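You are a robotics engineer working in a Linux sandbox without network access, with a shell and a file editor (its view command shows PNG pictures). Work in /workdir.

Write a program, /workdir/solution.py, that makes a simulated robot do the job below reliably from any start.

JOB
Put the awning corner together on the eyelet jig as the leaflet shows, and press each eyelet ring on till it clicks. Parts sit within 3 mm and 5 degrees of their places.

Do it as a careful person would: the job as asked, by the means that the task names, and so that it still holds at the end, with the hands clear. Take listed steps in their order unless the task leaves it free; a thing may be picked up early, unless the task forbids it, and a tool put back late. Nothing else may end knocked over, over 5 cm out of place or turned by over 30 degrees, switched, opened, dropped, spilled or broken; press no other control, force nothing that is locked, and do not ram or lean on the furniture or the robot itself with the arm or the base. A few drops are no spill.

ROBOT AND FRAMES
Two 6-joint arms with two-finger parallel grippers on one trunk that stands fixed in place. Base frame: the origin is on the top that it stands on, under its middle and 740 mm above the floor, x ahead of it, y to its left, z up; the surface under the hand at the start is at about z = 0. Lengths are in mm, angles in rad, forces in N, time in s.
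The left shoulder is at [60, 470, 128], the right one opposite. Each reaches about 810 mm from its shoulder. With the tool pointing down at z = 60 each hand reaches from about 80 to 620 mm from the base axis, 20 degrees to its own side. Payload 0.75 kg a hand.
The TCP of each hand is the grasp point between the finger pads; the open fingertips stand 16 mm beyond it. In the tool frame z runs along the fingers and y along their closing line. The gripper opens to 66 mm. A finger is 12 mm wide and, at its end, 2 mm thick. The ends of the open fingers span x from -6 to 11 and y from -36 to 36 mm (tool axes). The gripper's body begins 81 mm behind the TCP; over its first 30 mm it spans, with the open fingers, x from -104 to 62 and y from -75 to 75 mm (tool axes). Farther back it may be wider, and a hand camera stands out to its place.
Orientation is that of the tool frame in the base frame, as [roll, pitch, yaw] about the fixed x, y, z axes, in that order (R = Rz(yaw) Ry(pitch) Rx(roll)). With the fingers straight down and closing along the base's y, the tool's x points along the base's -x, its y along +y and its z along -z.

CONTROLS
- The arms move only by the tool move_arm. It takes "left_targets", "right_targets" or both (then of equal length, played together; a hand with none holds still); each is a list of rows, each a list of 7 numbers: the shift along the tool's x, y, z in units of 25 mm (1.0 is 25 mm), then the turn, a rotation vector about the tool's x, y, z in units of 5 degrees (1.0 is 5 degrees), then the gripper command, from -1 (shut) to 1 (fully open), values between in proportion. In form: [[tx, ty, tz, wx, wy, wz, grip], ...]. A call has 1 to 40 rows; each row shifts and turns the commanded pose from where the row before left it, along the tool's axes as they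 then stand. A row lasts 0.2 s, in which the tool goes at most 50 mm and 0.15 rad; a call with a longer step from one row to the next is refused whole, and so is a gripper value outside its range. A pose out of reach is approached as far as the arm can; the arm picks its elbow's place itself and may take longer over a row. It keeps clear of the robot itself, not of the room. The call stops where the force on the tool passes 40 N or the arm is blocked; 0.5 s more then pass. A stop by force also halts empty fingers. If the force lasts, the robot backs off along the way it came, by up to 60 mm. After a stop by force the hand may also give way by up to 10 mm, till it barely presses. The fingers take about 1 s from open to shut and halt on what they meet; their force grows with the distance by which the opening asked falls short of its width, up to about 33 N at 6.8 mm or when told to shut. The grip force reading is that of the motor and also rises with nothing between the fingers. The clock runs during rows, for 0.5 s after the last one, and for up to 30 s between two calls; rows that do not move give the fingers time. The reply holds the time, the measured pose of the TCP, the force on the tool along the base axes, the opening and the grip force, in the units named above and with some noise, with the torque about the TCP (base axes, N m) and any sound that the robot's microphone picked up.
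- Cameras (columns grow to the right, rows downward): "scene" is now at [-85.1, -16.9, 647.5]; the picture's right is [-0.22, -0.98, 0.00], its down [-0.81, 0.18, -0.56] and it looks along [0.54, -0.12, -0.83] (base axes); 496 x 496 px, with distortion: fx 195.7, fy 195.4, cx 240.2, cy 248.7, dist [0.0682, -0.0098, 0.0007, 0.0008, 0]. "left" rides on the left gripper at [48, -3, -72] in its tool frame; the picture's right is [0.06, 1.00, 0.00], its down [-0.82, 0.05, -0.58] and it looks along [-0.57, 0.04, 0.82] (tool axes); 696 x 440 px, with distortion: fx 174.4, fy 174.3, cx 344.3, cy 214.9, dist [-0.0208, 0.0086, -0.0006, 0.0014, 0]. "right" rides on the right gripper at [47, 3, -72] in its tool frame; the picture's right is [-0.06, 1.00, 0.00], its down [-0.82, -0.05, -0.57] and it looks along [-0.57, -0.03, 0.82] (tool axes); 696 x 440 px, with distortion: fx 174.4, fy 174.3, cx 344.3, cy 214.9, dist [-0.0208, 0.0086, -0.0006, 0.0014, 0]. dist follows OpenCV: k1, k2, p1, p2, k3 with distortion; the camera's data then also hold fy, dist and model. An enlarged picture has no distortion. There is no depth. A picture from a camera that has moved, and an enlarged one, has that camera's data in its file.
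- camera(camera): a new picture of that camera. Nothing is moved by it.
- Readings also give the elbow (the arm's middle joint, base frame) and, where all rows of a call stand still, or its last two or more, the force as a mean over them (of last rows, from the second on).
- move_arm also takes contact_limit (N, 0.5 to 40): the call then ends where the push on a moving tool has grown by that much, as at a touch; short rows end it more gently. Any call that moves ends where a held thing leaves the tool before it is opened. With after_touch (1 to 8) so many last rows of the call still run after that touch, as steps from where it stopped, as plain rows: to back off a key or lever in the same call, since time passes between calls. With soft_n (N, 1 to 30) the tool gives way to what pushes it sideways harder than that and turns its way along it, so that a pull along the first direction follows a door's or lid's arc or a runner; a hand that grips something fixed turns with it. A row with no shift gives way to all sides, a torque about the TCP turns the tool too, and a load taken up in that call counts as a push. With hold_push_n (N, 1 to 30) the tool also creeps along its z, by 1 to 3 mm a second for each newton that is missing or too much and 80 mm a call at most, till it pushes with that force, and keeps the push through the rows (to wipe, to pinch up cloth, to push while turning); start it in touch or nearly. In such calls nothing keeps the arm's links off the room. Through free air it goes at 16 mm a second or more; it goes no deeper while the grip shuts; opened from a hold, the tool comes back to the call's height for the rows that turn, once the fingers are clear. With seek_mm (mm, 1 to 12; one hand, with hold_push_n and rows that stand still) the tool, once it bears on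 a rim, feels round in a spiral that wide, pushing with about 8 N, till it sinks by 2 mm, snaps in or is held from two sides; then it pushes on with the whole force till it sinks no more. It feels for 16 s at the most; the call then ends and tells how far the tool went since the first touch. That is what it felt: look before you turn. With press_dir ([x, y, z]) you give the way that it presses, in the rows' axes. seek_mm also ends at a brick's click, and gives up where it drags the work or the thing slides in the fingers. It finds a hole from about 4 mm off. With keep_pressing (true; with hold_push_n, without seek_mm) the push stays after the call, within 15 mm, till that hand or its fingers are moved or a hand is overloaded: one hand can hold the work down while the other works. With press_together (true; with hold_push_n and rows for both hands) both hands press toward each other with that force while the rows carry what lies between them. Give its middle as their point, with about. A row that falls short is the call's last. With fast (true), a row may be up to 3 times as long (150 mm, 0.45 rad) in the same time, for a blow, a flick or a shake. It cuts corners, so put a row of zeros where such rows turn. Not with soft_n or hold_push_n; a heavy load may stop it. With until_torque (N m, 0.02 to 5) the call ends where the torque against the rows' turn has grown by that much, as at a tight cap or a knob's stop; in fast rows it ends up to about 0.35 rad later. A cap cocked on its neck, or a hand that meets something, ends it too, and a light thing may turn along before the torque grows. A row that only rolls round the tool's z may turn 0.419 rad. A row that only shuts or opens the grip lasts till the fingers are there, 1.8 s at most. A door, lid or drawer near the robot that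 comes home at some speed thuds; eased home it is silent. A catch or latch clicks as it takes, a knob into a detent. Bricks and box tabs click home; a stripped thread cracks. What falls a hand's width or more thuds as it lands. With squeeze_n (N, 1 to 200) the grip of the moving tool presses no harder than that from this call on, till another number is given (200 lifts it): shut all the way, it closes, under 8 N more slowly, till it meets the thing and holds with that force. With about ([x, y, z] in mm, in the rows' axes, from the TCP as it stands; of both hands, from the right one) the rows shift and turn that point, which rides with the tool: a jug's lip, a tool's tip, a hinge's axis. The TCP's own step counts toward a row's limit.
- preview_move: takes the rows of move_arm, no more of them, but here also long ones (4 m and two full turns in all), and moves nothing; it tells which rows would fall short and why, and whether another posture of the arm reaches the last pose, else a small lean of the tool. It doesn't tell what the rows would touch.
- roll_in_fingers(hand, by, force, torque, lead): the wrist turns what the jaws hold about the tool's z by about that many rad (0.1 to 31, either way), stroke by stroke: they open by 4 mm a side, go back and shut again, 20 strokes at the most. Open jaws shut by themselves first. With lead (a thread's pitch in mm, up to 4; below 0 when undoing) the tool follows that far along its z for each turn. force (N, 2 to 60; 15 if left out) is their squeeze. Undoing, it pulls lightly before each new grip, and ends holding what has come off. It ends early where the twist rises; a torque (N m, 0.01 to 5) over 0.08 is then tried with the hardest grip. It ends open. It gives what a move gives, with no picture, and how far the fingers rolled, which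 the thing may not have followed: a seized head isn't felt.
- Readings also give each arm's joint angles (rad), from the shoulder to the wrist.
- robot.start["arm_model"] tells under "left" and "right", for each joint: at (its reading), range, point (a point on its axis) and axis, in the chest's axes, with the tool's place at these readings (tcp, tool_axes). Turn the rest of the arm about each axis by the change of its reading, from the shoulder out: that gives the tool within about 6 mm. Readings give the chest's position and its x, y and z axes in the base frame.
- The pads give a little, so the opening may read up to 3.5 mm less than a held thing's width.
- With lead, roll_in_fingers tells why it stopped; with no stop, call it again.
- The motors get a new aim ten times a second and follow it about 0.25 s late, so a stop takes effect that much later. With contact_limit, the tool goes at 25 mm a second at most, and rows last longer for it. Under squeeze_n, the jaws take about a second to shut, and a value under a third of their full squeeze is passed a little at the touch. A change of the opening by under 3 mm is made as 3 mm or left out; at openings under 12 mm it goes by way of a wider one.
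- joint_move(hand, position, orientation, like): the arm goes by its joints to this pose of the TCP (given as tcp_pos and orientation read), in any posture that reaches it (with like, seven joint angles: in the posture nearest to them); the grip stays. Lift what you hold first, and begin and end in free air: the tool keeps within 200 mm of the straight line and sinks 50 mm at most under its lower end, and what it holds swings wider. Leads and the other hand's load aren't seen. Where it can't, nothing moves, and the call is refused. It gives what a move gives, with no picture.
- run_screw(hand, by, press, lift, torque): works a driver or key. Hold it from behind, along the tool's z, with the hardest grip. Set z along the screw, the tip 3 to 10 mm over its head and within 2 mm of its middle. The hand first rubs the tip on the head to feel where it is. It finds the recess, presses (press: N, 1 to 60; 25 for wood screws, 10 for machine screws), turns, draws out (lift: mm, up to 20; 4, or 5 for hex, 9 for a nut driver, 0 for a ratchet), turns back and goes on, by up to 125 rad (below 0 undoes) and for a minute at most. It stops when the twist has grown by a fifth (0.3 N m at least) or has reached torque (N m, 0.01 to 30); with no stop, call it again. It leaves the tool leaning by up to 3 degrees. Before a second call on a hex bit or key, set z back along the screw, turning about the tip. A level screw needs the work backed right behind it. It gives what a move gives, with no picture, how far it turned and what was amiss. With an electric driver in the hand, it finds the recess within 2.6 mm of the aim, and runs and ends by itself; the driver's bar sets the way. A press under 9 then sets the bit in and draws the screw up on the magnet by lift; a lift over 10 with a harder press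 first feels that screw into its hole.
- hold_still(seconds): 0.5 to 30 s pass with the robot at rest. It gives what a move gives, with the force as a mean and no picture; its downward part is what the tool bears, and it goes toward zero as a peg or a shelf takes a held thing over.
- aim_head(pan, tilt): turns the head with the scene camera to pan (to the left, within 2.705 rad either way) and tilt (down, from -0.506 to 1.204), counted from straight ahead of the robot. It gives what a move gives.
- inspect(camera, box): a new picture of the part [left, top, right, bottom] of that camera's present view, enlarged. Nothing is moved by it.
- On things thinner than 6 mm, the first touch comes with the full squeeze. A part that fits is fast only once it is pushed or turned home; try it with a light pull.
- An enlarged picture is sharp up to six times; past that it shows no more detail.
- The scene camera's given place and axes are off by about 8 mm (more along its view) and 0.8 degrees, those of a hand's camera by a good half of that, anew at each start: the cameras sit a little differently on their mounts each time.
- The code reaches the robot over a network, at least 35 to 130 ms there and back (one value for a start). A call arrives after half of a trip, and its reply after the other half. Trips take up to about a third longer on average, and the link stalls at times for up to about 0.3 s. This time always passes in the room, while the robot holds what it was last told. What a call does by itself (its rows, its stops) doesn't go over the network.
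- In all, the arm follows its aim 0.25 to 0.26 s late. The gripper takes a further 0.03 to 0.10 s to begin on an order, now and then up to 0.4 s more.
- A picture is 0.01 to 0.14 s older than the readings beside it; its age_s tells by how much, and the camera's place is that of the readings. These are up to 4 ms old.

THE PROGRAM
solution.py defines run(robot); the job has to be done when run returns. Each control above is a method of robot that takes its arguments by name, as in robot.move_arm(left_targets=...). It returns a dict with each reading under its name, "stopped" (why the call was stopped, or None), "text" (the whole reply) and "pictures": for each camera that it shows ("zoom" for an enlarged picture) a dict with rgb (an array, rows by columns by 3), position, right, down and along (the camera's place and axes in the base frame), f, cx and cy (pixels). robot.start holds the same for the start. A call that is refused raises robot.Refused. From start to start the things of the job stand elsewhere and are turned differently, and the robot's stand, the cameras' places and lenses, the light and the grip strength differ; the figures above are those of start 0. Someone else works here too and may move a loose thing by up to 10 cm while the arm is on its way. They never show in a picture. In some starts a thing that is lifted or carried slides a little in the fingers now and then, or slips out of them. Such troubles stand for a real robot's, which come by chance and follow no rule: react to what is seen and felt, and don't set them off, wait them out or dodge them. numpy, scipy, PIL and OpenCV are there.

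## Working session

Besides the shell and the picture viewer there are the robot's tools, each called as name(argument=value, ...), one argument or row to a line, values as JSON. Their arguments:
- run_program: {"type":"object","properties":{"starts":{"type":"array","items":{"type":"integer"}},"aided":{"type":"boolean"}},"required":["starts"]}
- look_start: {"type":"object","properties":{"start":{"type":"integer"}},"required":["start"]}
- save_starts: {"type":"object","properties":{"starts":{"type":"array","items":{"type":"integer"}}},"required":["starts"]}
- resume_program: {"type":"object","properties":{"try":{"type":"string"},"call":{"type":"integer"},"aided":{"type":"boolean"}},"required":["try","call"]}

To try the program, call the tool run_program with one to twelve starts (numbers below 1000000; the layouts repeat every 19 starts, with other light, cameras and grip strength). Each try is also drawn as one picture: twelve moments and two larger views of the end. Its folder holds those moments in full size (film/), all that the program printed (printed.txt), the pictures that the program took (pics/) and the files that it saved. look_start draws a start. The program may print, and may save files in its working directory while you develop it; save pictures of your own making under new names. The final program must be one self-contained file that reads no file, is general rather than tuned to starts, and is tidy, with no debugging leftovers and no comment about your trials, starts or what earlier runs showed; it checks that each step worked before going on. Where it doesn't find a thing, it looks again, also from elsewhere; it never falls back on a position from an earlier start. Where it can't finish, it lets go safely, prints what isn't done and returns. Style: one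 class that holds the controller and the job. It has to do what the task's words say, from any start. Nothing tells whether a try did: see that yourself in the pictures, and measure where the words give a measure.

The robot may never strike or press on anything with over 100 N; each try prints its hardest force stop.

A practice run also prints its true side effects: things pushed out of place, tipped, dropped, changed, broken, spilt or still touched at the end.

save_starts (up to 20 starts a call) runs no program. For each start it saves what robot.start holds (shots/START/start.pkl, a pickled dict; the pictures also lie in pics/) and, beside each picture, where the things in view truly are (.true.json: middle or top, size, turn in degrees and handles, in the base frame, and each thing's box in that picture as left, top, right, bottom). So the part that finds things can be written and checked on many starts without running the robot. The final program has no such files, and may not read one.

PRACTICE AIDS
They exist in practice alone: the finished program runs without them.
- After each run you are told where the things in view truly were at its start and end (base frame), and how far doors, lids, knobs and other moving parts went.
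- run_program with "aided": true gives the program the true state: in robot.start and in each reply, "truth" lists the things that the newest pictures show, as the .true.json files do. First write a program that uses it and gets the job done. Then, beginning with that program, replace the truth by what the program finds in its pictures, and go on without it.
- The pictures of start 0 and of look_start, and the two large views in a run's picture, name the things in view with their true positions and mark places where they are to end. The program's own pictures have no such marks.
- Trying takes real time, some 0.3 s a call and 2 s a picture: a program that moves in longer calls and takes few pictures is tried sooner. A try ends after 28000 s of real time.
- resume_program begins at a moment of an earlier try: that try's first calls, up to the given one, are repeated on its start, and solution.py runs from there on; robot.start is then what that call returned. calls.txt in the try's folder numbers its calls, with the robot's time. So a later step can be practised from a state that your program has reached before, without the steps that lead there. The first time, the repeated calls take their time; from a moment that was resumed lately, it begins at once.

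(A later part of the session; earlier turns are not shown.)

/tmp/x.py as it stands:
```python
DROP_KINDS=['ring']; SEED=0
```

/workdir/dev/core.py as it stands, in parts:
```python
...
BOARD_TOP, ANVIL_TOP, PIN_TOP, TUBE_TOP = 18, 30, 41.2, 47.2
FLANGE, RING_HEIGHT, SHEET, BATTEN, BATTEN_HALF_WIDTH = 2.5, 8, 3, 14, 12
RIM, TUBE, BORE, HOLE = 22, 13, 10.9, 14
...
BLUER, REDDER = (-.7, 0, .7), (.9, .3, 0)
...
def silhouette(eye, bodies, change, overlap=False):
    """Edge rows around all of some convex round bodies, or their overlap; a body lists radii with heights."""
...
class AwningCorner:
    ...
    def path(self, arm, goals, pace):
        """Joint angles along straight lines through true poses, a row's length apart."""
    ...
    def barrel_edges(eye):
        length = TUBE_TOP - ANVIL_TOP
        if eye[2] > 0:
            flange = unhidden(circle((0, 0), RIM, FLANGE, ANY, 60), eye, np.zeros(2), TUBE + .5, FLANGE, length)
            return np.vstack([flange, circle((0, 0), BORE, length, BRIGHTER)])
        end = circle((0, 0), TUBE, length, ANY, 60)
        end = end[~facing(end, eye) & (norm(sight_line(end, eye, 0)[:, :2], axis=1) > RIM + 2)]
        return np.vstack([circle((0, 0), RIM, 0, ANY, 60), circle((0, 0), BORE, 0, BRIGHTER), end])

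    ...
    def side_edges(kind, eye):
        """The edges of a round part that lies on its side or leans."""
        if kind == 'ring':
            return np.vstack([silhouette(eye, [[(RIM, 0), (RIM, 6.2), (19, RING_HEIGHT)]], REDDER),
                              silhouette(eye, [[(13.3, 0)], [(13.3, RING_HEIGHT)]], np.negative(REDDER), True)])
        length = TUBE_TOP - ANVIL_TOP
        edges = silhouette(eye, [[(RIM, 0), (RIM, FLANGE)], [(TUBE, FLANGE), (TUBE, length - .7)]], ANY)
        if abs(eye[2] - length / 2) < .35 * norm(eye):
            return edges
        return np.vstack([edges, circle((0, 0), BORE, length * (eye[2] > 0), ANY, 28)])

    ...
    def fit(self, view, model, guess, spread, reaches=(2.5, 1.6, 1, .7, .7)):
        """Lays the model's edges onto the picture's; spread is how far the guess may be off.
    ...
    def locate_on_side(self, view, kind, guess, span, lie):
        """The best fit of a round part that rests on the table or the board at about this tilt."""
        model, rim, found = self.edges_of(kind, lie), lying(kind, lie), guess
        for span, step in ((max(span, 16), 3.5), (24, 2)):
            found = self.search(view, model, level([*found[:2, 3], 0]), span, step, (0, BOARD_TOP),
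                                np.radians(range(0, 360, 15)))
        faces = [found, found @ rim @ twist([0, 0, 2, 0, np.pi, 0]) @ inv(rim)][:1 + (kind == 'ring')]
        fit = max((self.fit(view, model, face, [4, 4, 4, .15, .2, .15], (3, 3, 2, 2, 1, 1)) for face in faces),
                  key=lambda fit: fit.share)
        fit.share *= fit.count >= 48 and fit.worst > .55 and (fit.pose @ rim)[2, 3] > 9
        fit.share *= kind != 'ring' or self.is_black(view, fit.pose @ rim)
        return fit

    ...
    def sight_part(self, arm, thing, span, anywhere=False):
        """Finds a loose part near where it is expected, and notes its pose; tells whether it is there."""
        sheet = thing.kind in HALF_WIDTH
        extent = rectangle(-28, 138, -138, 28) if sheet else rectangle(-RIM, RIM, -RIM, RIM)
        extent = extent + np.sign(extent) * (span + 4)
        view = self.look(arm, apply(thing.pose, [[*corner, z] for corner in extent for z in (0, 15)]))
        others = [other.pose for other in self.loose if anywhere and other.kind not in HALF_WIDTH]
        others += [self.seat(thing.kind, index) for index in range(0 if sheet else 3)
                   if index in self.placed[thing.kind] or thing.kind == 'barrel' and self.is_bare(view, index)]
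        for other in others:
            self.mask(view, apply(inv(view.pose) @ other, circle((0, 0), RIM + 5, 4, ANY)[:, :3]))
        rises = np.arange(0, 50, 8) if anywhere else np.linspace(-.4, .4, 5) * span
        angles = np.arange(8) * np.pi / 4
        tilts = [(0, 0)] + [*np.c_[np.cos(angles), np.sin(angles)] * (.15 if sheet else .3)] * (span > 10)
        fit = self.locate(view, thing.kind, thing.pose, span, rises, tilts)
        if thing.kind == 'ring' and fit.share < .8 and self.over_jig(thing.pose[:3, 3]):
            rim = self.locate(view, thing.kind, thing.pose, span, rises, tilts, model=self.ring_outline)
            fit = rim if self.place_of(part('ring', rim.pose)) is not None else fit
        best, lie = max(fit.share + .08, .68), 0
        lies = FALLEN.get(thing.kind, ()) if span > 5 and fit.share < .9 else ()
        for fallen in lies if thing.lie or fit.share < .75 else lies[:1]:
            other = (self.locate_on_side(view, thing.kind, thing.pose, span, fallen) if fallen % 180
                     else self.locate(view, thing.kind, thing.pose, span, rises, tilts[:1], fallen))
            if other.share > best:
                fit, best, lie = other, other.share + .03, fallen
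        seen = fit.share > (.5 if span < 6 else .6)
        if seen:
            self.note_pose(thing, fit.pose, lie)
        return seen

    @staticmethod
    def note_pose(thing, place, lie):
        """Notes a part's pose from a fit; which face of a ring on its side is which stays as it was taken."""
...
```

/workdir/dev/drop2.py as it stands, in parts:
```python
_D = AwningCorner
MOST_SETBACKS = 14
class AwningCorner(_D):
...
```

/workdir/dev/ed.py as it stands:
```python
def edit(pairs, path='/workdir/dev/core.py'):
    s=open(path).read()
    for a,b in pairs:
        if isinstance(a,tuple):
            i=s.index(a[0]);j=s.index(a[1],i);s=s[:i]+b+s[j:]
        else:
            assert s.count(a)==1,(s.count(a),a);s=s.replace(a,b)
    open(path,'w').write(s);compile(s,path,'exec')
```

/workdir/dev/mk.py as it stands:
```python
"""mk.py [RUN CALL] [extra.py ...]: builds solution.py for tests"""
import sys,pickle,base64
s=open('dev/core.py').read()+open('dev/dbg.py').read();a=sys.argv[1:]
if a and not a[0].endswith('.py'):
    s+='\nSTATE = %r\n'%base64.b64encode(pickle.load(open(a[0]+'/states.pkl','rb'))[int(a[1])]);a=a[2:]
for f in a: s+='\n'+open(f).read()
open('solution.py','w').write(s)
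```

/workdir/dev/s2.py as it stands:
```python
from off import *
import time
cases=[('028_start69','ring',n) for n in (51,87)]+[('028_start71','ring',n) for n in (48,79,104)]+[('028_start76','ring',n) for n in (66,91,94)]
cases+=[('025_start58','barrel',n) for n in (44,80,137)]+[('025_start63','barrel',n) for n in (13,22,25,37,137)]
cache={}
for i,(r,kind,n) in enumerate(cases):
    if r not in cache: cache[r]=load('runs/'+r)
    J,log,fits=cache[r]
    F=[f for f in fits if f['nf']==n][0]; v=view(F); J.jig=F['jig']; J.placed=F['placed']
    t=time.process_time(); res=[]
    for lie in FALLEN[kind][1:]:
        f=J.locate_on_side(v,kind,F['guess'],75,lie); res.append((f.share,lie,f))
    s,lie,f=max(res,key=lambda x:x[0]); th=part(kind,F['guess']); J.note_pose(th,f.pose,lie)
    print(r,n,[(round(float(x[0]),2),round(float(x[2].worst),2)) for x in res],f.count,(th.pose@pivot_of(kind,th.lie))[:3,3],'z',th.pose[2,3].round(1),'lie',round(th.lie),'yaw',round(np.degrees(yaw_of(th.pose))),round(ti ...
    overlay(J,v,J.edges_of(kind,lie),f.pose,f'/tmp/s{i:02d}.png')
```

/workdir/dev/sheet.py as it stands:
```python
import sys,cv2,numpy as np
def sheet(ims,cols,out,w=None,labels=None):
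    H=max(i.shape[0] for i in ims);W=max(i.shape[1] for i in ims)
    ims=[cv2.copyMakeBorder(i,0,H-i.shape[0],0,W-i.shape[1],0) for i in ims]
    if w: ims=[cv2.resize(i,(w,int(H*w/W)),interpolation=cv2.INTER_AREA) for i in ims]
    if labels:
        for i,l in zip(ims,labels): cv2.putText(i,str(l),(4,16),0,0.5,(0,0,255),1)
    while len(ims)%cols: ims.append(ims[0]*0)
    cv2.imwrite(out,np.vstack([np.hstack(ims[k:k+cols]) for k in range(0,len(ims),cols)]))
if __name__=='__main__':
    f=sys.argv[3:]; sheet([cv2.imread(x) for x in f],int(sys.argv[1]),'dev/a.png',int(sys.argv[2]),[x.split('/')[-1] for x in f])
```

```bash
cd /workdir; head -42 runs/029_start76/trace.txt | cut -c1-200; python3 dev/sheet.py 3 620 runs/029_start76/fit0{71,74,75,76,77}.jpg runs/029_start76/fit089.jpg
```

```text
[285 t470.1] CHECKPOINT 285
[285 t470.1] PRINT hunt ring
[287 t474.3]  fit66 sight_part:ring share 0.41 n 41 at [403.08 -18.91  17.39] tilt [19.93  1.07] yaw -0.03 d [ 6.94 -1.57 17.39]
[287 t474.3]  fit67 sight_part:ringO share 0.40 n 24 at [401.87 -18.56  26.24] tilt [-8.78 13.88] yaw 0.56 d [ 5.74 -1.21 26.24]
[287 t474.3]  fit68 sight_part:ring180 share 0.00 n 45 at [386.86 -39.58  26.77] tilt [6.46 1.46] yaw -0.08 d [ -9.27 -22.24  26.77]
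[287 t474.3]  fit69 side:ring90 share 0.62 n 66 at [395.45 -17.79  14.82] tilt [13.12  3.54] yaw 32.45 d [-0.69 -0.45 14.82]
[287 t474.3]  fit70 side:ring65 share 0.00 n 32 at [413.4   -9.19  -0.11] tilt [ 1.23 -0.54] yaw -136.84 d [17.27  8.16 -0.11]
[287 t474.3]  fit71 side:ring40 share 0.76 n 79 at [402.33 -15.94  19.21] tilt [0.49 4.26] yaw -133.89 d [ 6.2   1.4  19.21]
[287 t474.3] HUNTED [('r', 402, -15, 18, 137)]
[287 t474.3] PRINT set upright ring 137
[287 t474.3] APPROACH ring right [402.47 -14.72  18.14] yaw 49 lean [11. 13.] posture [  0.93  -0.08 521.87] crowd 0.0
[289 t484.9]  fit72 sight_part:ring share 0.29 n 29 at [405.91 -14.21   9.61] tilt [18.32  6.38] yaw 51.33 d [ 3.44  0.51 -8.53]
[289 t484.9]  fit73 sight_part:ringO share 0.42 n 25 at [403.08 -11.38   9.99] tilt [ 5.28 18.57] yaw 46.62 d [ 0.61  3.33 -8.16]
[289 t484.9]  fit74 sight_part:ring180 share 0.24 n 24 at [402.66 -13.02   8.89] tilt [0.11 4.22] yaw 48.93 d [ 0.19  1.7  -9.25]
[289 t484.9]  fit75 side:ring90 share 0.00 n 47 at [400.25 -15.89  11.01] tilt [-0.52 -0.57] yaw 46.52 d [-2.22 -1.17 -7.14]
[289 t484.9]  fit76 side:ring65 share 0.00 n 32 at [411.5   -6.12  -1.83] tilt [ 0.63 -0.91] yaw -131.11 d [  9.03   8.6  -19.97]
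[289 t484.9]  fit77 side:ring40 share 0.00 n 59 at [400.66 -14.32  51.78] tilt [ 1.37 -1.42] yaw 45.71 d [-1.81  0.4  33.64]
[289 t484.9] PRINT Setback: the ring is not where it was.
[292 t492.6] SURVEY [268.38 -39.81] [516, -312, 116] []
[292 t492.6] CHECKPOINT 292
[292 t492.6] PRINT hunt ring
[294 t497.6]  fit78 sight_part:ring share 0.40 n 40 at [406.   -15.83   8.89] tilt [ 4.95 17.37] yaw -1.49 d [ 3.53 -1.11  8.89]
[294 t497.6]  fit79 sight_part:ringO share 0.00 n 15 at [409.35 -17.46   8.7 ] tilt [0.43 0.81] yaw -0.0 d [ 6.88 -2.74  8.7 ]
[294 t497.6]  fit80 sight_part:ring180 share 0.00 n 35 at [393.23 -35.39   5.22] tilt [2.3  1.95] yaw -0.04 d [ -9.24 -20.67   5.22]
[294 t497.6]  fit81 side:ring90 share 0.62 n 64 at [397.18 -18.95  14.16] tilt [7.17 6.7 ] yaw 34.34 d [-5.29 -4.23 14.16]
[294 t497.6]  fit82 side:ring65 share 0.00 n 34 at [414.67  -7.98  42.75] tilt [0.9  0.98] yaw 42.65 d [12.2   6.74 42.75]
[294 t497.6]  fit83 side:ring40 share 0.70 n 74 at [400.24 -14.58  51.54] tilt [ 4.67 -2.09] yaw 45.72 d [-2.23  0.14 51.54]
[294 t497.6] HUNTED [('r', 402, -15, 19, 142)]
[294 t497.6] PRINT set upright ring 142
[294 t497.6] APPROACH ring right [401.58 -15.18  18.98] yaw 52 lean [11. 13.] posture [  0.93  -0.03 520.76] crowd 0.0
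[296 t508.1]  fit84 sight_part:ring share 0.29 n 29 at [400.16 -13.32  18.72] tilt [15.07 15.57] yaw 51.74 d [-1.42  1.86 -0.26]
[296 t508.1]  fit85 sight_part:ringO share 0.00 n 20 at [408.96 -11.29   4.95] tilt [1.67 3.37] yaw 51.61 d [  7.38   3.89 -14.02]
[296 t508.1]  fit86 sight_part:ring180 share 0.00 n 23 at [402.76 -10.22   4.3 ] tilt [3.12 1.21] yaw 51.68 d [  1.18   4.95 -14.68]
[296 t508.1]  fit87 side:ring90 share 0.67 n 60 at [398.79 -17.72  57.46] tilt [3.23 3.31] yaw 48.84 d [-2.79 -2.54 38.49]
[296 t508.1]  fit88 side:ring65 share 0.00 n 29 at [408.36  -3.37  43.83] tilt [-0.14  1.58] yaw 53.84 d [ 6.78 11.81 24.85]
[296 t508.1]  fit89 side:ring40 share 0.00 n 57 at [401.22 -14.14  51.61] tilt [ 1.23 -1.83] yaw 45.24 d [-0.36  1.04 32.63]
[296 t508.1] PRINT Setback: the ring is not where it was.
[299 t515.7] SURVEY [268.38 -39.81] [516, -312, 116] []
[299 t515.7] CHECKPOINT 299
[299 t515.7] PRINT hunt ring
[301 t520.7]  fit90 sight_part:ring share 0.31 n 31 at [406.09 -17.55   8.98] tilt [15.02  3.58] yaw 0.06 d [ 4.51 -2.37  8.98]
[301 t520.7]  fit91 sight_part:ringO share 0.00 n 20 at [405.68 -18.01  15.84] tilt [1.17 1.4 ] yaw -0.01 d [ 4.1  -2.83 15.84]
```

View /workdir/dev/a.png

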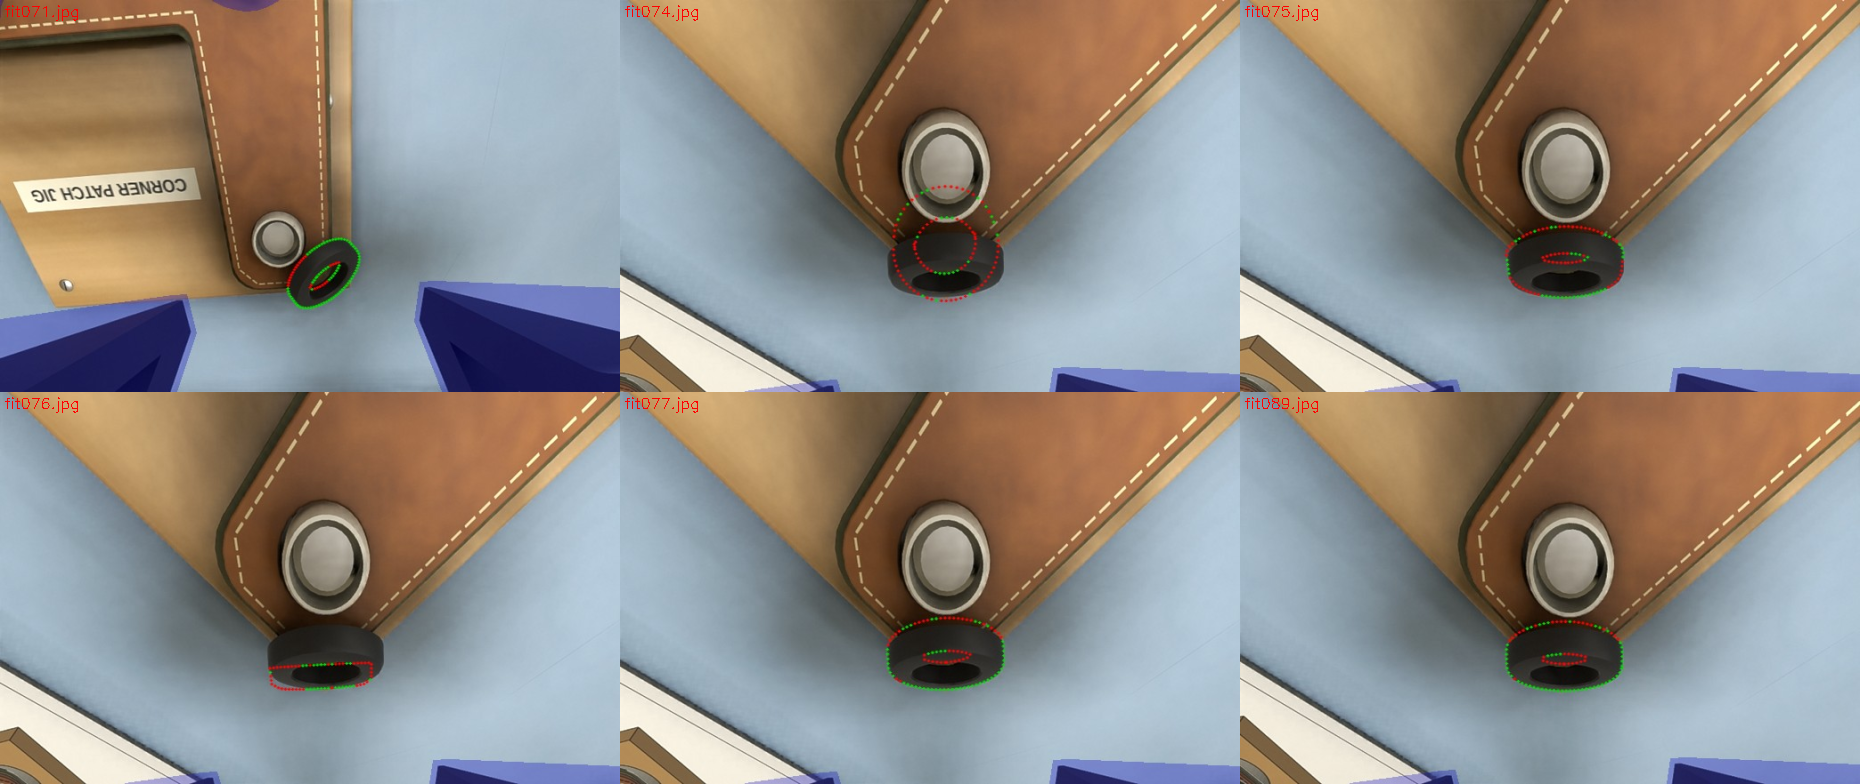

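```bash
cd /workdir; cat > /tmp/e9.py <<'EOF'
import sys; sys.path.insert(0,'/workdir/dev')
from ed import edit
edit([
("""        best, lie = max(fit.share + .08, .68), 0
""","""        enough = .5 if span < 6 or thing.lie % 180 else .6
        best, lie = max(fit.share, enough) + .08, 0
"""),
("""        seen = fit.share > (.5 if span < 6 else .6)
        if seen:
            self.note_pose(thing, fit.pose, lie)
        return seen
""","""        if fit.share > enough:
            self.note_pose(thing, fit.pose, lie)
        return fit.share > enough
"""),
("""        fit.share *= fit.count >= 48 and fit.worst > .55 and (fit.pose @ rim)[2, 3] > 9
""","""        fit.share = min(fit.share, fit.worst + .12) * (fit.count >= 44 and (fit.pose @ rim)[2, 3] > 9)
"""),
(("        if kind == 'ring':\n            return np.vstack([silhouette","        length = TUBE_TOP - ANVIL_TOP\n        edges = silhouette"),
"""        if kind == 'ring':
            edges = silhouette(eye, [[(RIM, 0), (RIM, 6.2), (19, RING_HEIGHT)]], REDDER)
            hole = silhouette(eye, [[(13.3, 0)], [(13.3, RING_HEIGHT)]], np.negative(REDDER), overlap=True)
            return np.vstack([edges, hole]) if len(hole) > 26 else edges
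"""),
])
EOF
python3 /tmp/e9.py; sed -i "s/^cases+=\[('025_start58'/cases+=[('029_start76','ring',n) for n in (77,89,83)]+[('025_start58'/" dev/s2.py; python3 dev/s2.py; python3 dev/mk.py runs/028_start76 285
```

```text
028_start69 51 [(1.0, 1.0), (0.45, 0.33), (1.0, 1.0)] 72 [ 170.06 -215.1    21.13] z -0.9 lie 89 yaw 56 5.43
028_start69 87 [(1.0, 1.0), (0.0, 0.44), (0.0, 0.35)] 65 [ 170.33 -215.6    20.86] z -1.2 lie 90 yaw 56 5.02
028_start71 48 [(1.0, 1.0), (0.83, 0.81), (0.96, 0.91)] 70 [309.09  22.03  39.97] z 17.9 lie 89 yaw -38 4.4
028_start71 79 [(0.99, 0.98), (0.0, 0.49), (0.96, 0.95)] 71 [313.57  25.55  38.98] z 16.9 lie 88 yaw -41 2.48
028_start71 104 [(0.0, 0.28), (0.57, 0.45), (0.0, 0.52)] 58 [ 290.97 -103.05   22.05] z 0.6 lie 114 yaw 90 4.93
028_start76 66 [(0.66, 0.64), (0.0, 0.24), (0.75, 0.69)] 78 [402.57 -14.53  35.66] z 18.2 lie 137 yaw 49 4.81
028_start76 91 [(0.78, 0.74), (0.0, 0.35), (0.77, 0.7)] 57 [400.16 -16.33  36.1 ] z 14.0 lie 89 yaw 43 5.04
028_start76 94 [(0.77, 0.73), (0.0, 0.41), (0.8, 0.77)] 81 [401.83 -14.34  33.95] z 18.0 lie 142 yaw 49 4.76
029_start76 77 [(0.0, 0.33), (0.0, 0.16), (0.68, 0.6)] 49 [400.7  -15.1   35.67] z 19.3 lie 141 yaw 48 5.22
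029_start76 89 [(0.0, 0.33), (0.0, 0.3), (0.73, 0.67)] 52 [401.55 -14.65  35.43] z 18.6 lie 139 yaw 48 5.25
029_start76 83 [(0.59, 0.57), (0.0, 0.29), (0.7, 0.66)] 74 [401.58 -15.18  35.17] z 19.0 lie 142 yaw 52 4.86
025_start58 44 [(0.97, 0.96), (0.76, 0.75)] 69 [491.77  53.61  22.41] z 3.5 lie 124 yaw 42 3.33
025_start58 80 [(0.88, 0.86), (0.77, 0.77)] 64 [492.51  53.9   20.94] z 2.0 lie 124 yaw 42 3.45
025_start58 137 [(0.88, 0.82), (0.73, 0.73)] 64 [492.57  53.76  20.4 ] z 1.4 lie 124 yaw 42 2.97
025_start63 13 [(1.0, 1.0), (0.6, 0.52)] 98 [172.22  33.29  19.45] z 0.5 lie 124 yaw -133 4.03
025_start63 22 [(0.95, 0.86), (0.0, 0.05)] 69 [170.59  32.96  18.04] z -0.9 lie 124 yaw -134 3.81
025_start63 25 [(0.99, 0.98), (0.53, 0.44)] 101 [172.29  33.21  15.85] z -3.2 lie 125 yaw -134 3.88
025_start63 37 [(1.0, 1.0), (0.63, 0.53)] 102 [173.65  33.47  14.84] z -4.1 lie 125 yaw -134 3.53
025_start63 137 [(0.0, 0.8), (0.0, 0.78)] 93 [ 408.09 -173.94    5.78] z -13.3 lie 123 yaw 173 2.91
```

resume_program(
  try="028_start76",
  call=285,
)

```text
start 76: the program ran to its end; ended at 554 s after 45 calls; force stops 0; side effects: none; picture: runs/030_start76/film.png
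truly, at the start (base frame, mm): canvas corner patch middle [412.0, 246.0, 16.0], turned -100.0 degrees; leather wear strip middle [358.0, -451.0, 16.0], turned -113.0 degrees; eyelet barrel middle [187.0, 42.0, 9.0], turned -84.0 degrees; eyelet barrel middle [442.0, -221.0, 9.0], turned -40.0 degrees; eyelet barrel middle [150.0, 110.0, 9.0], turned 86.0 degrees; eyelet ring middle [315.0, -279.0, 4.0], turned 66.0 degrees; eyelet ring middle [434.0, 103.0, 4.0], turned -65.0 degrees; eyelet ring middle [155.0, -297.0, 4.0], turned 30.0 degrees; batten rest middle [413.0, 244.0, 7.0], turned -100.0 degrees; leaflet middle [611.0, -100.0, 133.0], turned -90.0 degrees; batten rest middle [359.0, -453.0, 7.0], turned -113.0 degrees
truly, at the end (base frame, mm): canvas corner patch middle [317.0, -100.0, 34.0], turned -91.0 degrees; leather wear strip middle [317.0, -100.0, 37.0], turned -91.0 degrees; eyelet barrel middle [262.0, -154.0, 38.0], turned -115.0 degrees; eyelet barrel middle [372.0, -45.0, 38.0], turned -152.0 degrees; eyelet barrel middle [262.0, -45.0, 38.0], turned 88.0 degrees; eyelet ring middle [262.0, -154.0, 43.0], turned -78.0 degrees; eyelet ring middle [372.0, -45.0, 43.0], turned -106.0 degrees; eyelet ring middle [262.0, -45.0, 43.0], turned 120.0 degrees; batten rest middle [358.0, -453.0, 7.0], turned -113.0 degrees; batten rest middle [413.0, 245.0, 7.0], turned -100.0 degrees
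[285] hunt ring
[287] set upright ring 136
[330] The awning corner is together.
[330] cpu 16
```

```bash
cd /workdir; python3 dev/mk.py runs/028_start69 212
```

```text
(no output)
```

resume_program(
  try="028_start69",
  call=212,
)

```text
start 69: the program ran to its end; ended at 478 s after 80 calls; force stops 0; side effects: none; picture: runs/031_start69/film.png
truly, at the start (base frame, mm): canvas corner patch middle [349.0, 213.0, 16.0], turned -92.0 degrees; leather wear strip middle [269.0, -456.0, 16.0], turned -87.0 degrees; eyelet barrel middle [389.0, 58.0, 9.0], turned -51.0 degrees; eyelet barrel middle [204.0, 153.0, 9.0], turned 140.0 degrees; eyelet barrel middle [410.0, -26.0, 9.0], turned -178.0 degrees; eyelet ring middle [138.0, -263.0, 4.0], turned 105.0 degrees; eyelet ring middle [401.0, -113.0, 4.0], turned -41.0 degrees; eyelet ring middle [298.0, -268.0, 4.0], turned 93.0 degrees; batten rest middle [350.0, 211.0, 7.0], turned -92.0 degrees; leaflet middle [549.0, -152.0, 133.0], turned -90.0 degrees; batten rest middle [271.0, -457.0, 7.0], turned -87.0 degrees
truly, at the end (base frame, mm): canvas corner patch middle [267.0, -101.0, 34.0], turned -90.0 degrees; leather wear strip middle [266.0, -100.0, 37.0], turned -90.0 degrees; eyelet barrel middle [321.0, -45.0, 39.0], turned -113.0 degrees; eyelet barrel middle [212.0, -45.0, 39.0], turned 129.0 degrees; eyelet barrel middle [212.0, -155.0, 39.0], turned -123.0 degrees; eyelet ring middle [212.0, -155.0, 43.0], turned 41.0 degrees; eyelet ring middle [321.0, -45.0, 43.0], turned 15.0 degrees; eyelet ring middle [212.0, -45.0, 43.0], turned 173.0 degrees; batten rest middle [270.0, -458.0, 7.0], turned -87.0 degrees; batten rest middle [350.0, 212.0, 7.0], turned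 -92.0 degrees
[212] hunt ring
[214] set upright ring 91
[292] The awning corner is together.
[292] cpu 15
```

```bash
cd /workdir; python3 dev/mk.py runs/028_start71 196
```

```text
(no output)
```

resume_program(
  try="028_start71",
  call=196,
)

```text
start 71: the program ran to its end; ended at 449 s after 77 calls; force stops 0; side effects: none; picture: runs/032_start71/film.png
truly, at the start (base frame, mm): canvas corner patch middle [274.0, 315.0, 16.0], turned -109.0 degrees; leather wear strip middle [259.0, -354.0, 16.0], turned -54.0 degrees; eyelet barrel middle [138.0, 141.0, 9.0], turned -175.0 degrees; eyelet barrel middle [259.0, 129.0, 9.0], turned -164.0 degrees; eyelet barrel middle [3.0, 152.0, 9.0], turned 6.0 degrees; eyelet ring middle [366.0, -46.0, 4.0], turned -16.0 degrees; eyelet ring middle [337.0, 121.0, 4.0], turned 69.0 degrees; eyelet ring middle [311.0, -187.0, 4.0], turned 36.0 degrees; batten rest middle [261.0, -354.0, 7.0], turned -54.0 degrees; batten rest middle [275.0, 313.0, 7.0], turned -109.0 degrees
truly, at the end (base frame, mm): canvas corner patch middle [216.0, 1.0, 34.0], turned -90.0 degrees; leather wear strip middle [216.0, 0.0, 37.0], turned -90.0 degrees; eyelet barrel middle [161.0, 55.0, 39.0], turned -174.0 degrees; eyelet barrel middle [272.0, 55.0, 39.0], turned -116.0 degrees; eyelet barrel middle [161.0, -55.0, 39.0], turned 112.0 degrees; eyelet ring middle [272.0, 55.0, 43.0], turned 65.0 degrees; eyelet ring middle [161.0, 55.0, 43.0], turned 124.0 degrees; eyelet ring middle [161.0, -55.0, 43.0], turned 145.0 degrees; batten rest middle [261.0, -355.0, 7.0], turned -54.0 degrees; batten rest middle [275.0, 313.0, 7.0], turned -109.0 degrees
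[196] hunt ring
[198] set upright ring 89
[244] Setback: the ring is not where it was.
[273] The awning corner is together.
[273] cpu 21
```

```bash
cd /workdir; cp dev/core.py dev/core_v6.py; sed -i 's/^MOST_SETBACKS = 14/MOST_SETBACKS = 22/' dev/drop2.py; echo "DROP_KINDS=['barrel','canvas','leather','ring']; SEED=1" > /tmp/x.py; python3 dev/mk.py /tmp/x.py dev/drop2.py
```

```text
(no output)
```

run_program(
  starts=[60,61,62,66,67,74],
)

```text
start 60: the program ran to its end; ended at 688 s after 407 calls; force stops 0; side effects: none; picture: runs/033_start60/film.png
truly, at the start (base frame, mm): canvas corner patch middle [372.0, 265.0, 16.0], turned -90.0 degrees; leather wear strip middle [412.0, -350.0, 16.0], turned -82.0 degrees; eyelet barrel middle [207.0, 223.0, 9.0], turned 93.0 degrees; eyelet barrel middle [177.0, 2.0, 9.0], turned -39.0 degrees; eyelet barrel middle [222.0, 95.0, 9.0], turned 86.0 degrees; eyelet ring middle [160.0, -165.0, 4.0], turned -50.0 degrees; eyelet ring middle [150.0, -258.0, 4.0], turned 118.0 degrees; eyelet ring middle [273.0, -239.0, 4.0], turned -57.0 degrees; batten rest middle [373.0, 263.0, 7.0], turned -90.0 degrees; leaflet middle [577.0, -22.0, 133.0], turned -92.0 degrees; batten rest middle [413.0, -351.0, 7.0], turned -82.0 degrees
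truly, at the end (base frame, mm): canvas corner patch middle [317.0, -49.0, 34.0], turned -91.0 degrees; leather wear strip middle [317.0, -49.0, 37.0], turned -91.0 degrees; eyelet barrel middle [372.0, 5.0, 39.0], turned 82.0 degrees; eyelet barrel middle [262.0, -105.0, 39.0], turned 17.0 degrees; eyelet barrel middle [262.0, 5.0, 39.0], turned 76.0 degrees; eyelet ring middle [372.0, 5.0, 43.0], turned 8.0 degrees; eyelet ring middle [262.0, -105.0, 43.0], turned 146.0 degrees; eyelet ring middle [262.0, 5.0, 43.0], turned 11.0 degrees; batten rest middle [413.0, -351.0, 7.0], turned -82.0 degrees; batten rest middle [373.0, 265.0, 7.0], turned -90.0 degrees
[37] Setback: DROP barrel [ 1. -1.].
[43] hunt barrel
[57] Setback: DROP barrel [-54. -27.].
[95] Setback: DROP barrel [88. 26.].
[134] Setback: DROP canvas [ 46. 314.].
[175] Setback: DROP leather [  21. -178.].
[201] hunt ring
[214] Setback: DROP ring [ 6. 17.].
[246] set upright ring 151
[261] Setback: DROP ring [-6.  4.].
[267] hunt ring
[301] set upright ring 152
[330] Setback: DROP ring [48. 41.].
[338] set upright ring 180
[407] The awning corner is together.
[407] cpu 56

start 61: the program ran to its end; ended at 640 s after 421 calls; force stops 0; side effects: none; picture: runs/033_start61/film.png
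truly, at the start (base frame, mm): canvas corner patch middle [430.0, 387.0, 16.0], turned -83.0 degrees; leather wear strip middle [270.0, -298.0, 16.0], turned -120.0 degrees; eyelet barrel middle [304.0, 210.0, 9.0], turned -61.0 degrees; eyelet barrel middle [170.0, 168.0, 9.0], turned 23.0 degrees; eyelet barrel middle [273.0, 407.0, 9.0], turned -19.0 degrees; eyelet ring middle [432.0, -106.0, 4.0], turned -132.0 degrees; eyelet ring middle [148.0, -7.0, 4.0], turned -173.0 degrees; eyelet ring middle [179.0, -125.0, 4.0], turned 57.0 degrees; batten rest middle [432.0, 385.0, 7.0], turned -83.0 degrees; batten rest middle [270.0, -300.0, 7.0], turned -120.0 degrees
truly, at the end (base frame, mm): canvas corner patch middle [317.0, 49.0, 34.0], turned -90.0 degrees; leather wear strip middle [317.0, 49.0, 37.0], turned -90.0 degrees; eyelet barrel middle [371.0, 105.0, 39.0], turned -102.0 degrees; eyelet barrel middle [262.0, -6.0, 39.0], turned -62.0 degrees; eyelet barrel middle [262.0, 104.0, 39.0], turned -131.0 degrees; eyelet ring middle [262.0, -6.0, 43.0], turned 177.0 degrees; eyelet ring middle [262.0, 104.0, 43.0], turned 125.0 degrees; eyelet ring middle [371.0, 105.0, 43.0], turned 17.0 degrees; batten rest middle [432.0, 386.0, 7.0], turned -82.0 degrees; batten rest middle [270.0, -300.0, 7.0], turned -120.0 degrees
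[37] Setback: DROP barrel [106.  13.].
[81] Setback: DROP barrel [-41. -38.].
[121] Setback: DROP barrel [14. -2.].
[127] hunt barrel
[161] Setback: DROP canvas [ 76. 232.].
[210] Setback: DROP leather [ -12. -319.].
[240] Setback: the ring is not where it was.
[255] Setback: DROP ring [ -56. -134.].
[303] Setback: DROP ring [ 15. -85.].
[309] hunt ring
[388] Setback: DROP ring [  34. -111.].
[394] hunt ring
[421] The awning corner is together.
[421] cpu 71

start 62: the program ran to its end; ended at 679 s after 421 calls; force stops 0; side effects: none; picture: runs/033_start62/film.png
truly, at the start (base frame, mm): canvas corner patch middle [312.0, 208.0, 16.0], turned -78.0 degrees; leather wear strip middle [334.0, -445.0, 16.0], turned -79.0 degrees; eyelet barrel middle [154.0, 56.0, 9.0], turned 40.0 degrees; eyelet barrel middle [133.0, -83.0, 9.0], turned -105.0 degrees; eyelet barrel middle [406.0, -14.0, 9.0], turned -104.0 degrees; eyelet ring middle [266.0, -269.0, 4.0], turned -170.0 degrees; eyelet ring middle [103.0, -266.0, 4.0], turned -156.0 degrees; eyelet ring middle [353.0, -264.0, 4.0], turned 140.0 degrees; batten rest middle [314.0, 207.0, 7.0], turned -78.0 degrees; leaflet middle [568.0, -120.0, 133.0], turned -89.0 degrees; batten rest middle [336.0, -447.0, 7.0], turned -79.0 degrees
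truly, at the end (base frame, mm): canvas corner patch middle [268.0, -102.0, 34.0], turned -90.0 degrees; leather wear strip middle [268.0, -102.0, 37.0], turned -90.0 degrees; eyelet barrel middle [212.0, -45.0, 39.0], turned 20.0 degrees; eyelet barrel middle [212.0, -156.0, 39.0], turned -90.0 degrees; eyelet barrel middle [322.0, -46.0, 39.0], turned 112.0 degrees; eyelet ring middle [212.0, -156.0, 43.0], turned -119.0 degrees; eyelet ring middle [212.0, -45.0, 43.0], turned -165.0 degrees; eyelet ring middle [322.0, -46.0, 43.0], turned 52.0 degrees; batten rest middle [335.0, -448.0, 7.0], turned -79.0 degrees; batten rest middle [314.0, 207.0, 7.0], turned -78.0 degrees
[37] Setback: DROP barrel [-39. -57.].
[74] Setback: DROP barrel [144.  19.].
[80] hunt barrel
[92] set upright barrel 46
[101] Setback: the ring is not in the fingers.
[141] Setback: DROP barrel [135.   4.].
[185] Setback: DROP canvas [ 6. 64.].
[193] Setback: the canvas is not where it was.
[235] Setback: DROP leather [  58. -351.].
[272] Setback: DROP ring [   7. -105.].
[278] hunt ring
[321] Setback: DROP ring [ 142. -171.].
[361] Setback: DROP ring [107. -31.].
[367] hunt ring
[371] Setback: the ring is not where it was.
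[374] hunt ring
[407] press from above
[421] The awning corner is together.
[421] cpu 69

start 66: the program ran to its end; ended at 784 s after 446 calls; force stops 0; side effects: none; picture: runs/033_start66/film.png
truly, at the start (base frame, mm): canvas corner patch middle [348.0, 243.0, 16.0], turned -96.0 degrees; leather wear strip middle [349.0, -351.0, 16.0], turned -88.0 degrees; eyelet barrel middle [94.0, 38.0, 9.0], turned -132.0 degrees; eyelet barrel middle [341.0, 90.0, 9.0], turned 165.0 degrees; eyelet barrel middle [413.0, 54.0, 9.0], turned 115.0 degrees; eyelet ring middle [412.0, -207.0, 4.0], turned -113.0 degrees; eyelet ring middle [284.0, -216.0, 4.0], turned -48.0 degrees; eyelet ring middle [408.0, -22.0, 4.0], turned -90.0 degrees; batten rest middle [349.0, 242.0, 7.0], turned -96.0 degrees; batten rest middle [351.0, -352.0, 7.0], turned -88.0 degrees; leaflet middle [561.0, -50.0, 133.0], turned -90.0 degrees
truly, at the end (base frame, mm): canvas corner patch middle [267.0, -50.0, 34.0], turned -90.0 degrees; leather wear strip middle [267.0, -50.0, 37.0], turned -90.0 degrees; eyelet barrel middle [212.0, -105.0, 39.0], turned -83.0 degrees; eyelet barrel middle [212.0, 5.0, 39.0], turned 138.0 degrees; eyelet barrel middle [322.0, 5.0, 39.0], turned 48.0 degrees; eyelet ring middle [322.0, 5.0, 43.0], turned 138.0 degrees; eyelet ring middle [212.0, -105.0, 43.0], turned 96.0 degrees; eyelet ring middle [212.0, 5.0, 43.0], turned 158.0 degrees; batten rest middle [349.0, -354.0, 7.0], turned -88.0 degrees; batten rest middle [349.0, 242.0, 7.0], turned -96.0 degrees
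[37] Setback: DROP barrel [95. 52.].
[80] Setback: DROP barrel [166.  26.].
[122] Setback: DROP barrel [165.  21.].
[162] Setback: DROP canvas [ 88. 298.].
[203] Setback: the right arm was stopped.
[225] Setback: DROP leather [  80. -299.].
[262] Setback: DROP ring [  35. -133.].
[268] hunt ring
[307] Setback: DROP ring [137.  -0.].
[315] set upright ring 180
[319] set upright ring 180
[397] Setback: DROP ring [118. -11.].
[403] hunt ring
[405] set upright ring 144
[446] The awning corner is together.
[446] cpu 65

start 67: the program ran to its end; ended at 911 s after 531 calls; force stops 1, the hardest at 49 N; side effects: none; picture: runs/033_start67/film.png
truly, at the start (base frame, mm): canvas corner patch middle [247.0, 264.0, 16.0], turned -86.0 degrees; leather wear strip middle [405.0, -399.0, 16.0], turned -56.0 degrees; eyelet barrel middle [151.0, 34.0, 9.0], turned 73.0 degrees; eyelet barrel middle [453.0, 75.0, 9.0], turned -8.0 degrees; eyelet barrel middle [237.0, -199.0, 9.0], turned 155.0 degrees; eyelet ring middle [104.0, -98.0, 4.0], turned 85.0 degrees; eyelet ring middle [218.0, -323.0, 4.0], turned -13.0 degrees; eyelet ring middle [434.0, -193.0, 4.0], turned -50.0 degrees; leaflet middle [605.0, -19.0, 133.0], turned -90.0 degrees; batten rest middle [407.0, -399.0, 7.0], turned -56.0 degrees; batten rest middle [249.0, 263.0, 7.0], turned -86.0 degrees
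truly, at the end (base frame, mm): canvas corner patch middle [317.0, -51.0, 34.0], turned -90.0 degrees; leather wear strip middle [316.0, -50.0, 37.0], turned -90.0 degrees; eyelet barrel middle [262.0, 5.0, 38.0], turned 56.0 degrees; eyelet barrel middle [372.0, 5.0, 38.0], turned -112.0 degrees; eyelet barrel middle [262.0, -105.0, 38.0], turned -139.0 degrees; eyelet ring middle [262.0, 5.0, 43.0], turned -125.0 degrees; eyelet ring middle [262.0, -105.0, 43.0], turned -21.0 degrees; eyelet ring middle [372.0, 5.0, 43.0], turned 67.0 degrees; batten rest middle [407.0, -399.0, 7.0], turned -56.0 degrees; batten rest middle [248.0, 262.0, 7.0], turned -86.0 degrees
[38] Setback: DROP barrel [  -2. -137.].
[44] hunt barrel
[78] Setback: DROP barrel [ 13. -28.].
[84] hunt barrel
[118] Setback: DROP barrel [161.  39.].
[158] Setback: DROP canvas [-77. 310.].
[200] Setback: DROP leather [  4. -30.].
[237] Setback: DROP ring [ -18. -165.].
[278] Setback: DROP ring [-33.  -6.].
[286] set upright ring 180
[365] Setback: DROP ring [ 158. -145.].
[373] set upright ring 180
[377] set upright ring 180
[381] set upright ring 180
[420] Setback: the right arm was stopped.
[425] hunt ring
[427] set upright ring 90
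[461] set upright ring 180
[531] The awning corner is together.
[531] cpu 79

start 74: the program ran to its end; ended at 960 s after 500 calls; force stops 0; side effects: none; picture: runs/033_start74/film.png
truly, at the start (base frame, mm): canvas corner patch middle [404.0, 238.0, 16.0], turned -88.0 degrees; leather wear strip middle [295.0, -460.0, 16.0], turned -77.0 degrees; eyelet barrel middle [82.0, -64.0, 9.0], turned -103.0 degrees; eyelet barrel middle [209.0, 122.0, 9.0], turned -117.0 degrees; eyelet barrel middle [312.0, 63.0, 9.0], turned 70.0 degrees; eyelet ring middle [148.0, -299.0, 4.0], turned 45.0 degrees; eyelet ring middle [370.0, -270.0, 4.0], turned 114.0 degrees; eyelet ring middle [405.0, -181.0, 4.0], turned 177.0 degrees; leaflet middle [566.0, -118.0, 133.0], turned -91.0 degrees; batten rest middle [405.0, 236.0, 7.0], turned -88.0 degrees; batten rest middle [297.0, -461.0, 7.0], turned -77.0 degrees
truly, at the end (base frame, mm): canvas corner patch middle [268.0, -101.0, 34.0], turned -91.0 degrees; leather wear strip middle [267.0, -100.0, 37.0], turned -91.0 degrees; eyelet barrel middle [212.0, -155.0, 39.0], turned -38.0 degrees; eyelet barrel middle [322.0, -45.0, 39.0], turned -147.0 degrees; eyelet barrel middle [213.0, -45.0, 39.0], turned 25.0 degrees; eyelet ring middle [212.0, -155.0, 43.0], turned 132.0 degrees; eyelet ring middle [213.0, -45.0, 43.0], turned -116.0 degrees; eyelet ring middle [322.0, -45.0, 43.0], turned -41.0 degrees; batten rest middle [297.0, -462.0, 7.0], turned -77.0 degrees; batten rest middle [403.0, 237.0, 7.0], turned -88.0 degrees
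[37] Setback: DROP barrel [8. 5.].
[43] hunt barrel
[110] Setback: DROP barrel [-55. -52.].
[137] hunt barrel
[175] Setback: no barrel in sight.
[178] hunt barrel
[197] set upright barrel 121
[211] Setback: DROP barrel [105.  23.].
[219] set upright barrel 37
[245] Setback: the barrel does not sit on its post.
[248] hunt barrel
[268] set upright barrel 112
[284] Setback: DROP canvas [116. 300.].
[327] Setback: DROP leather [  13. -224.].
[368] Setback: DROP ring [ -23. -131.].
[374] hunt ring
[376] set upright ring 39
[429] Setback: DROP ring [ 8. 31.].
[469] Setback: DROP ring [116.  13.].
[500] The awning corner is together.
[500] cpu 181
```

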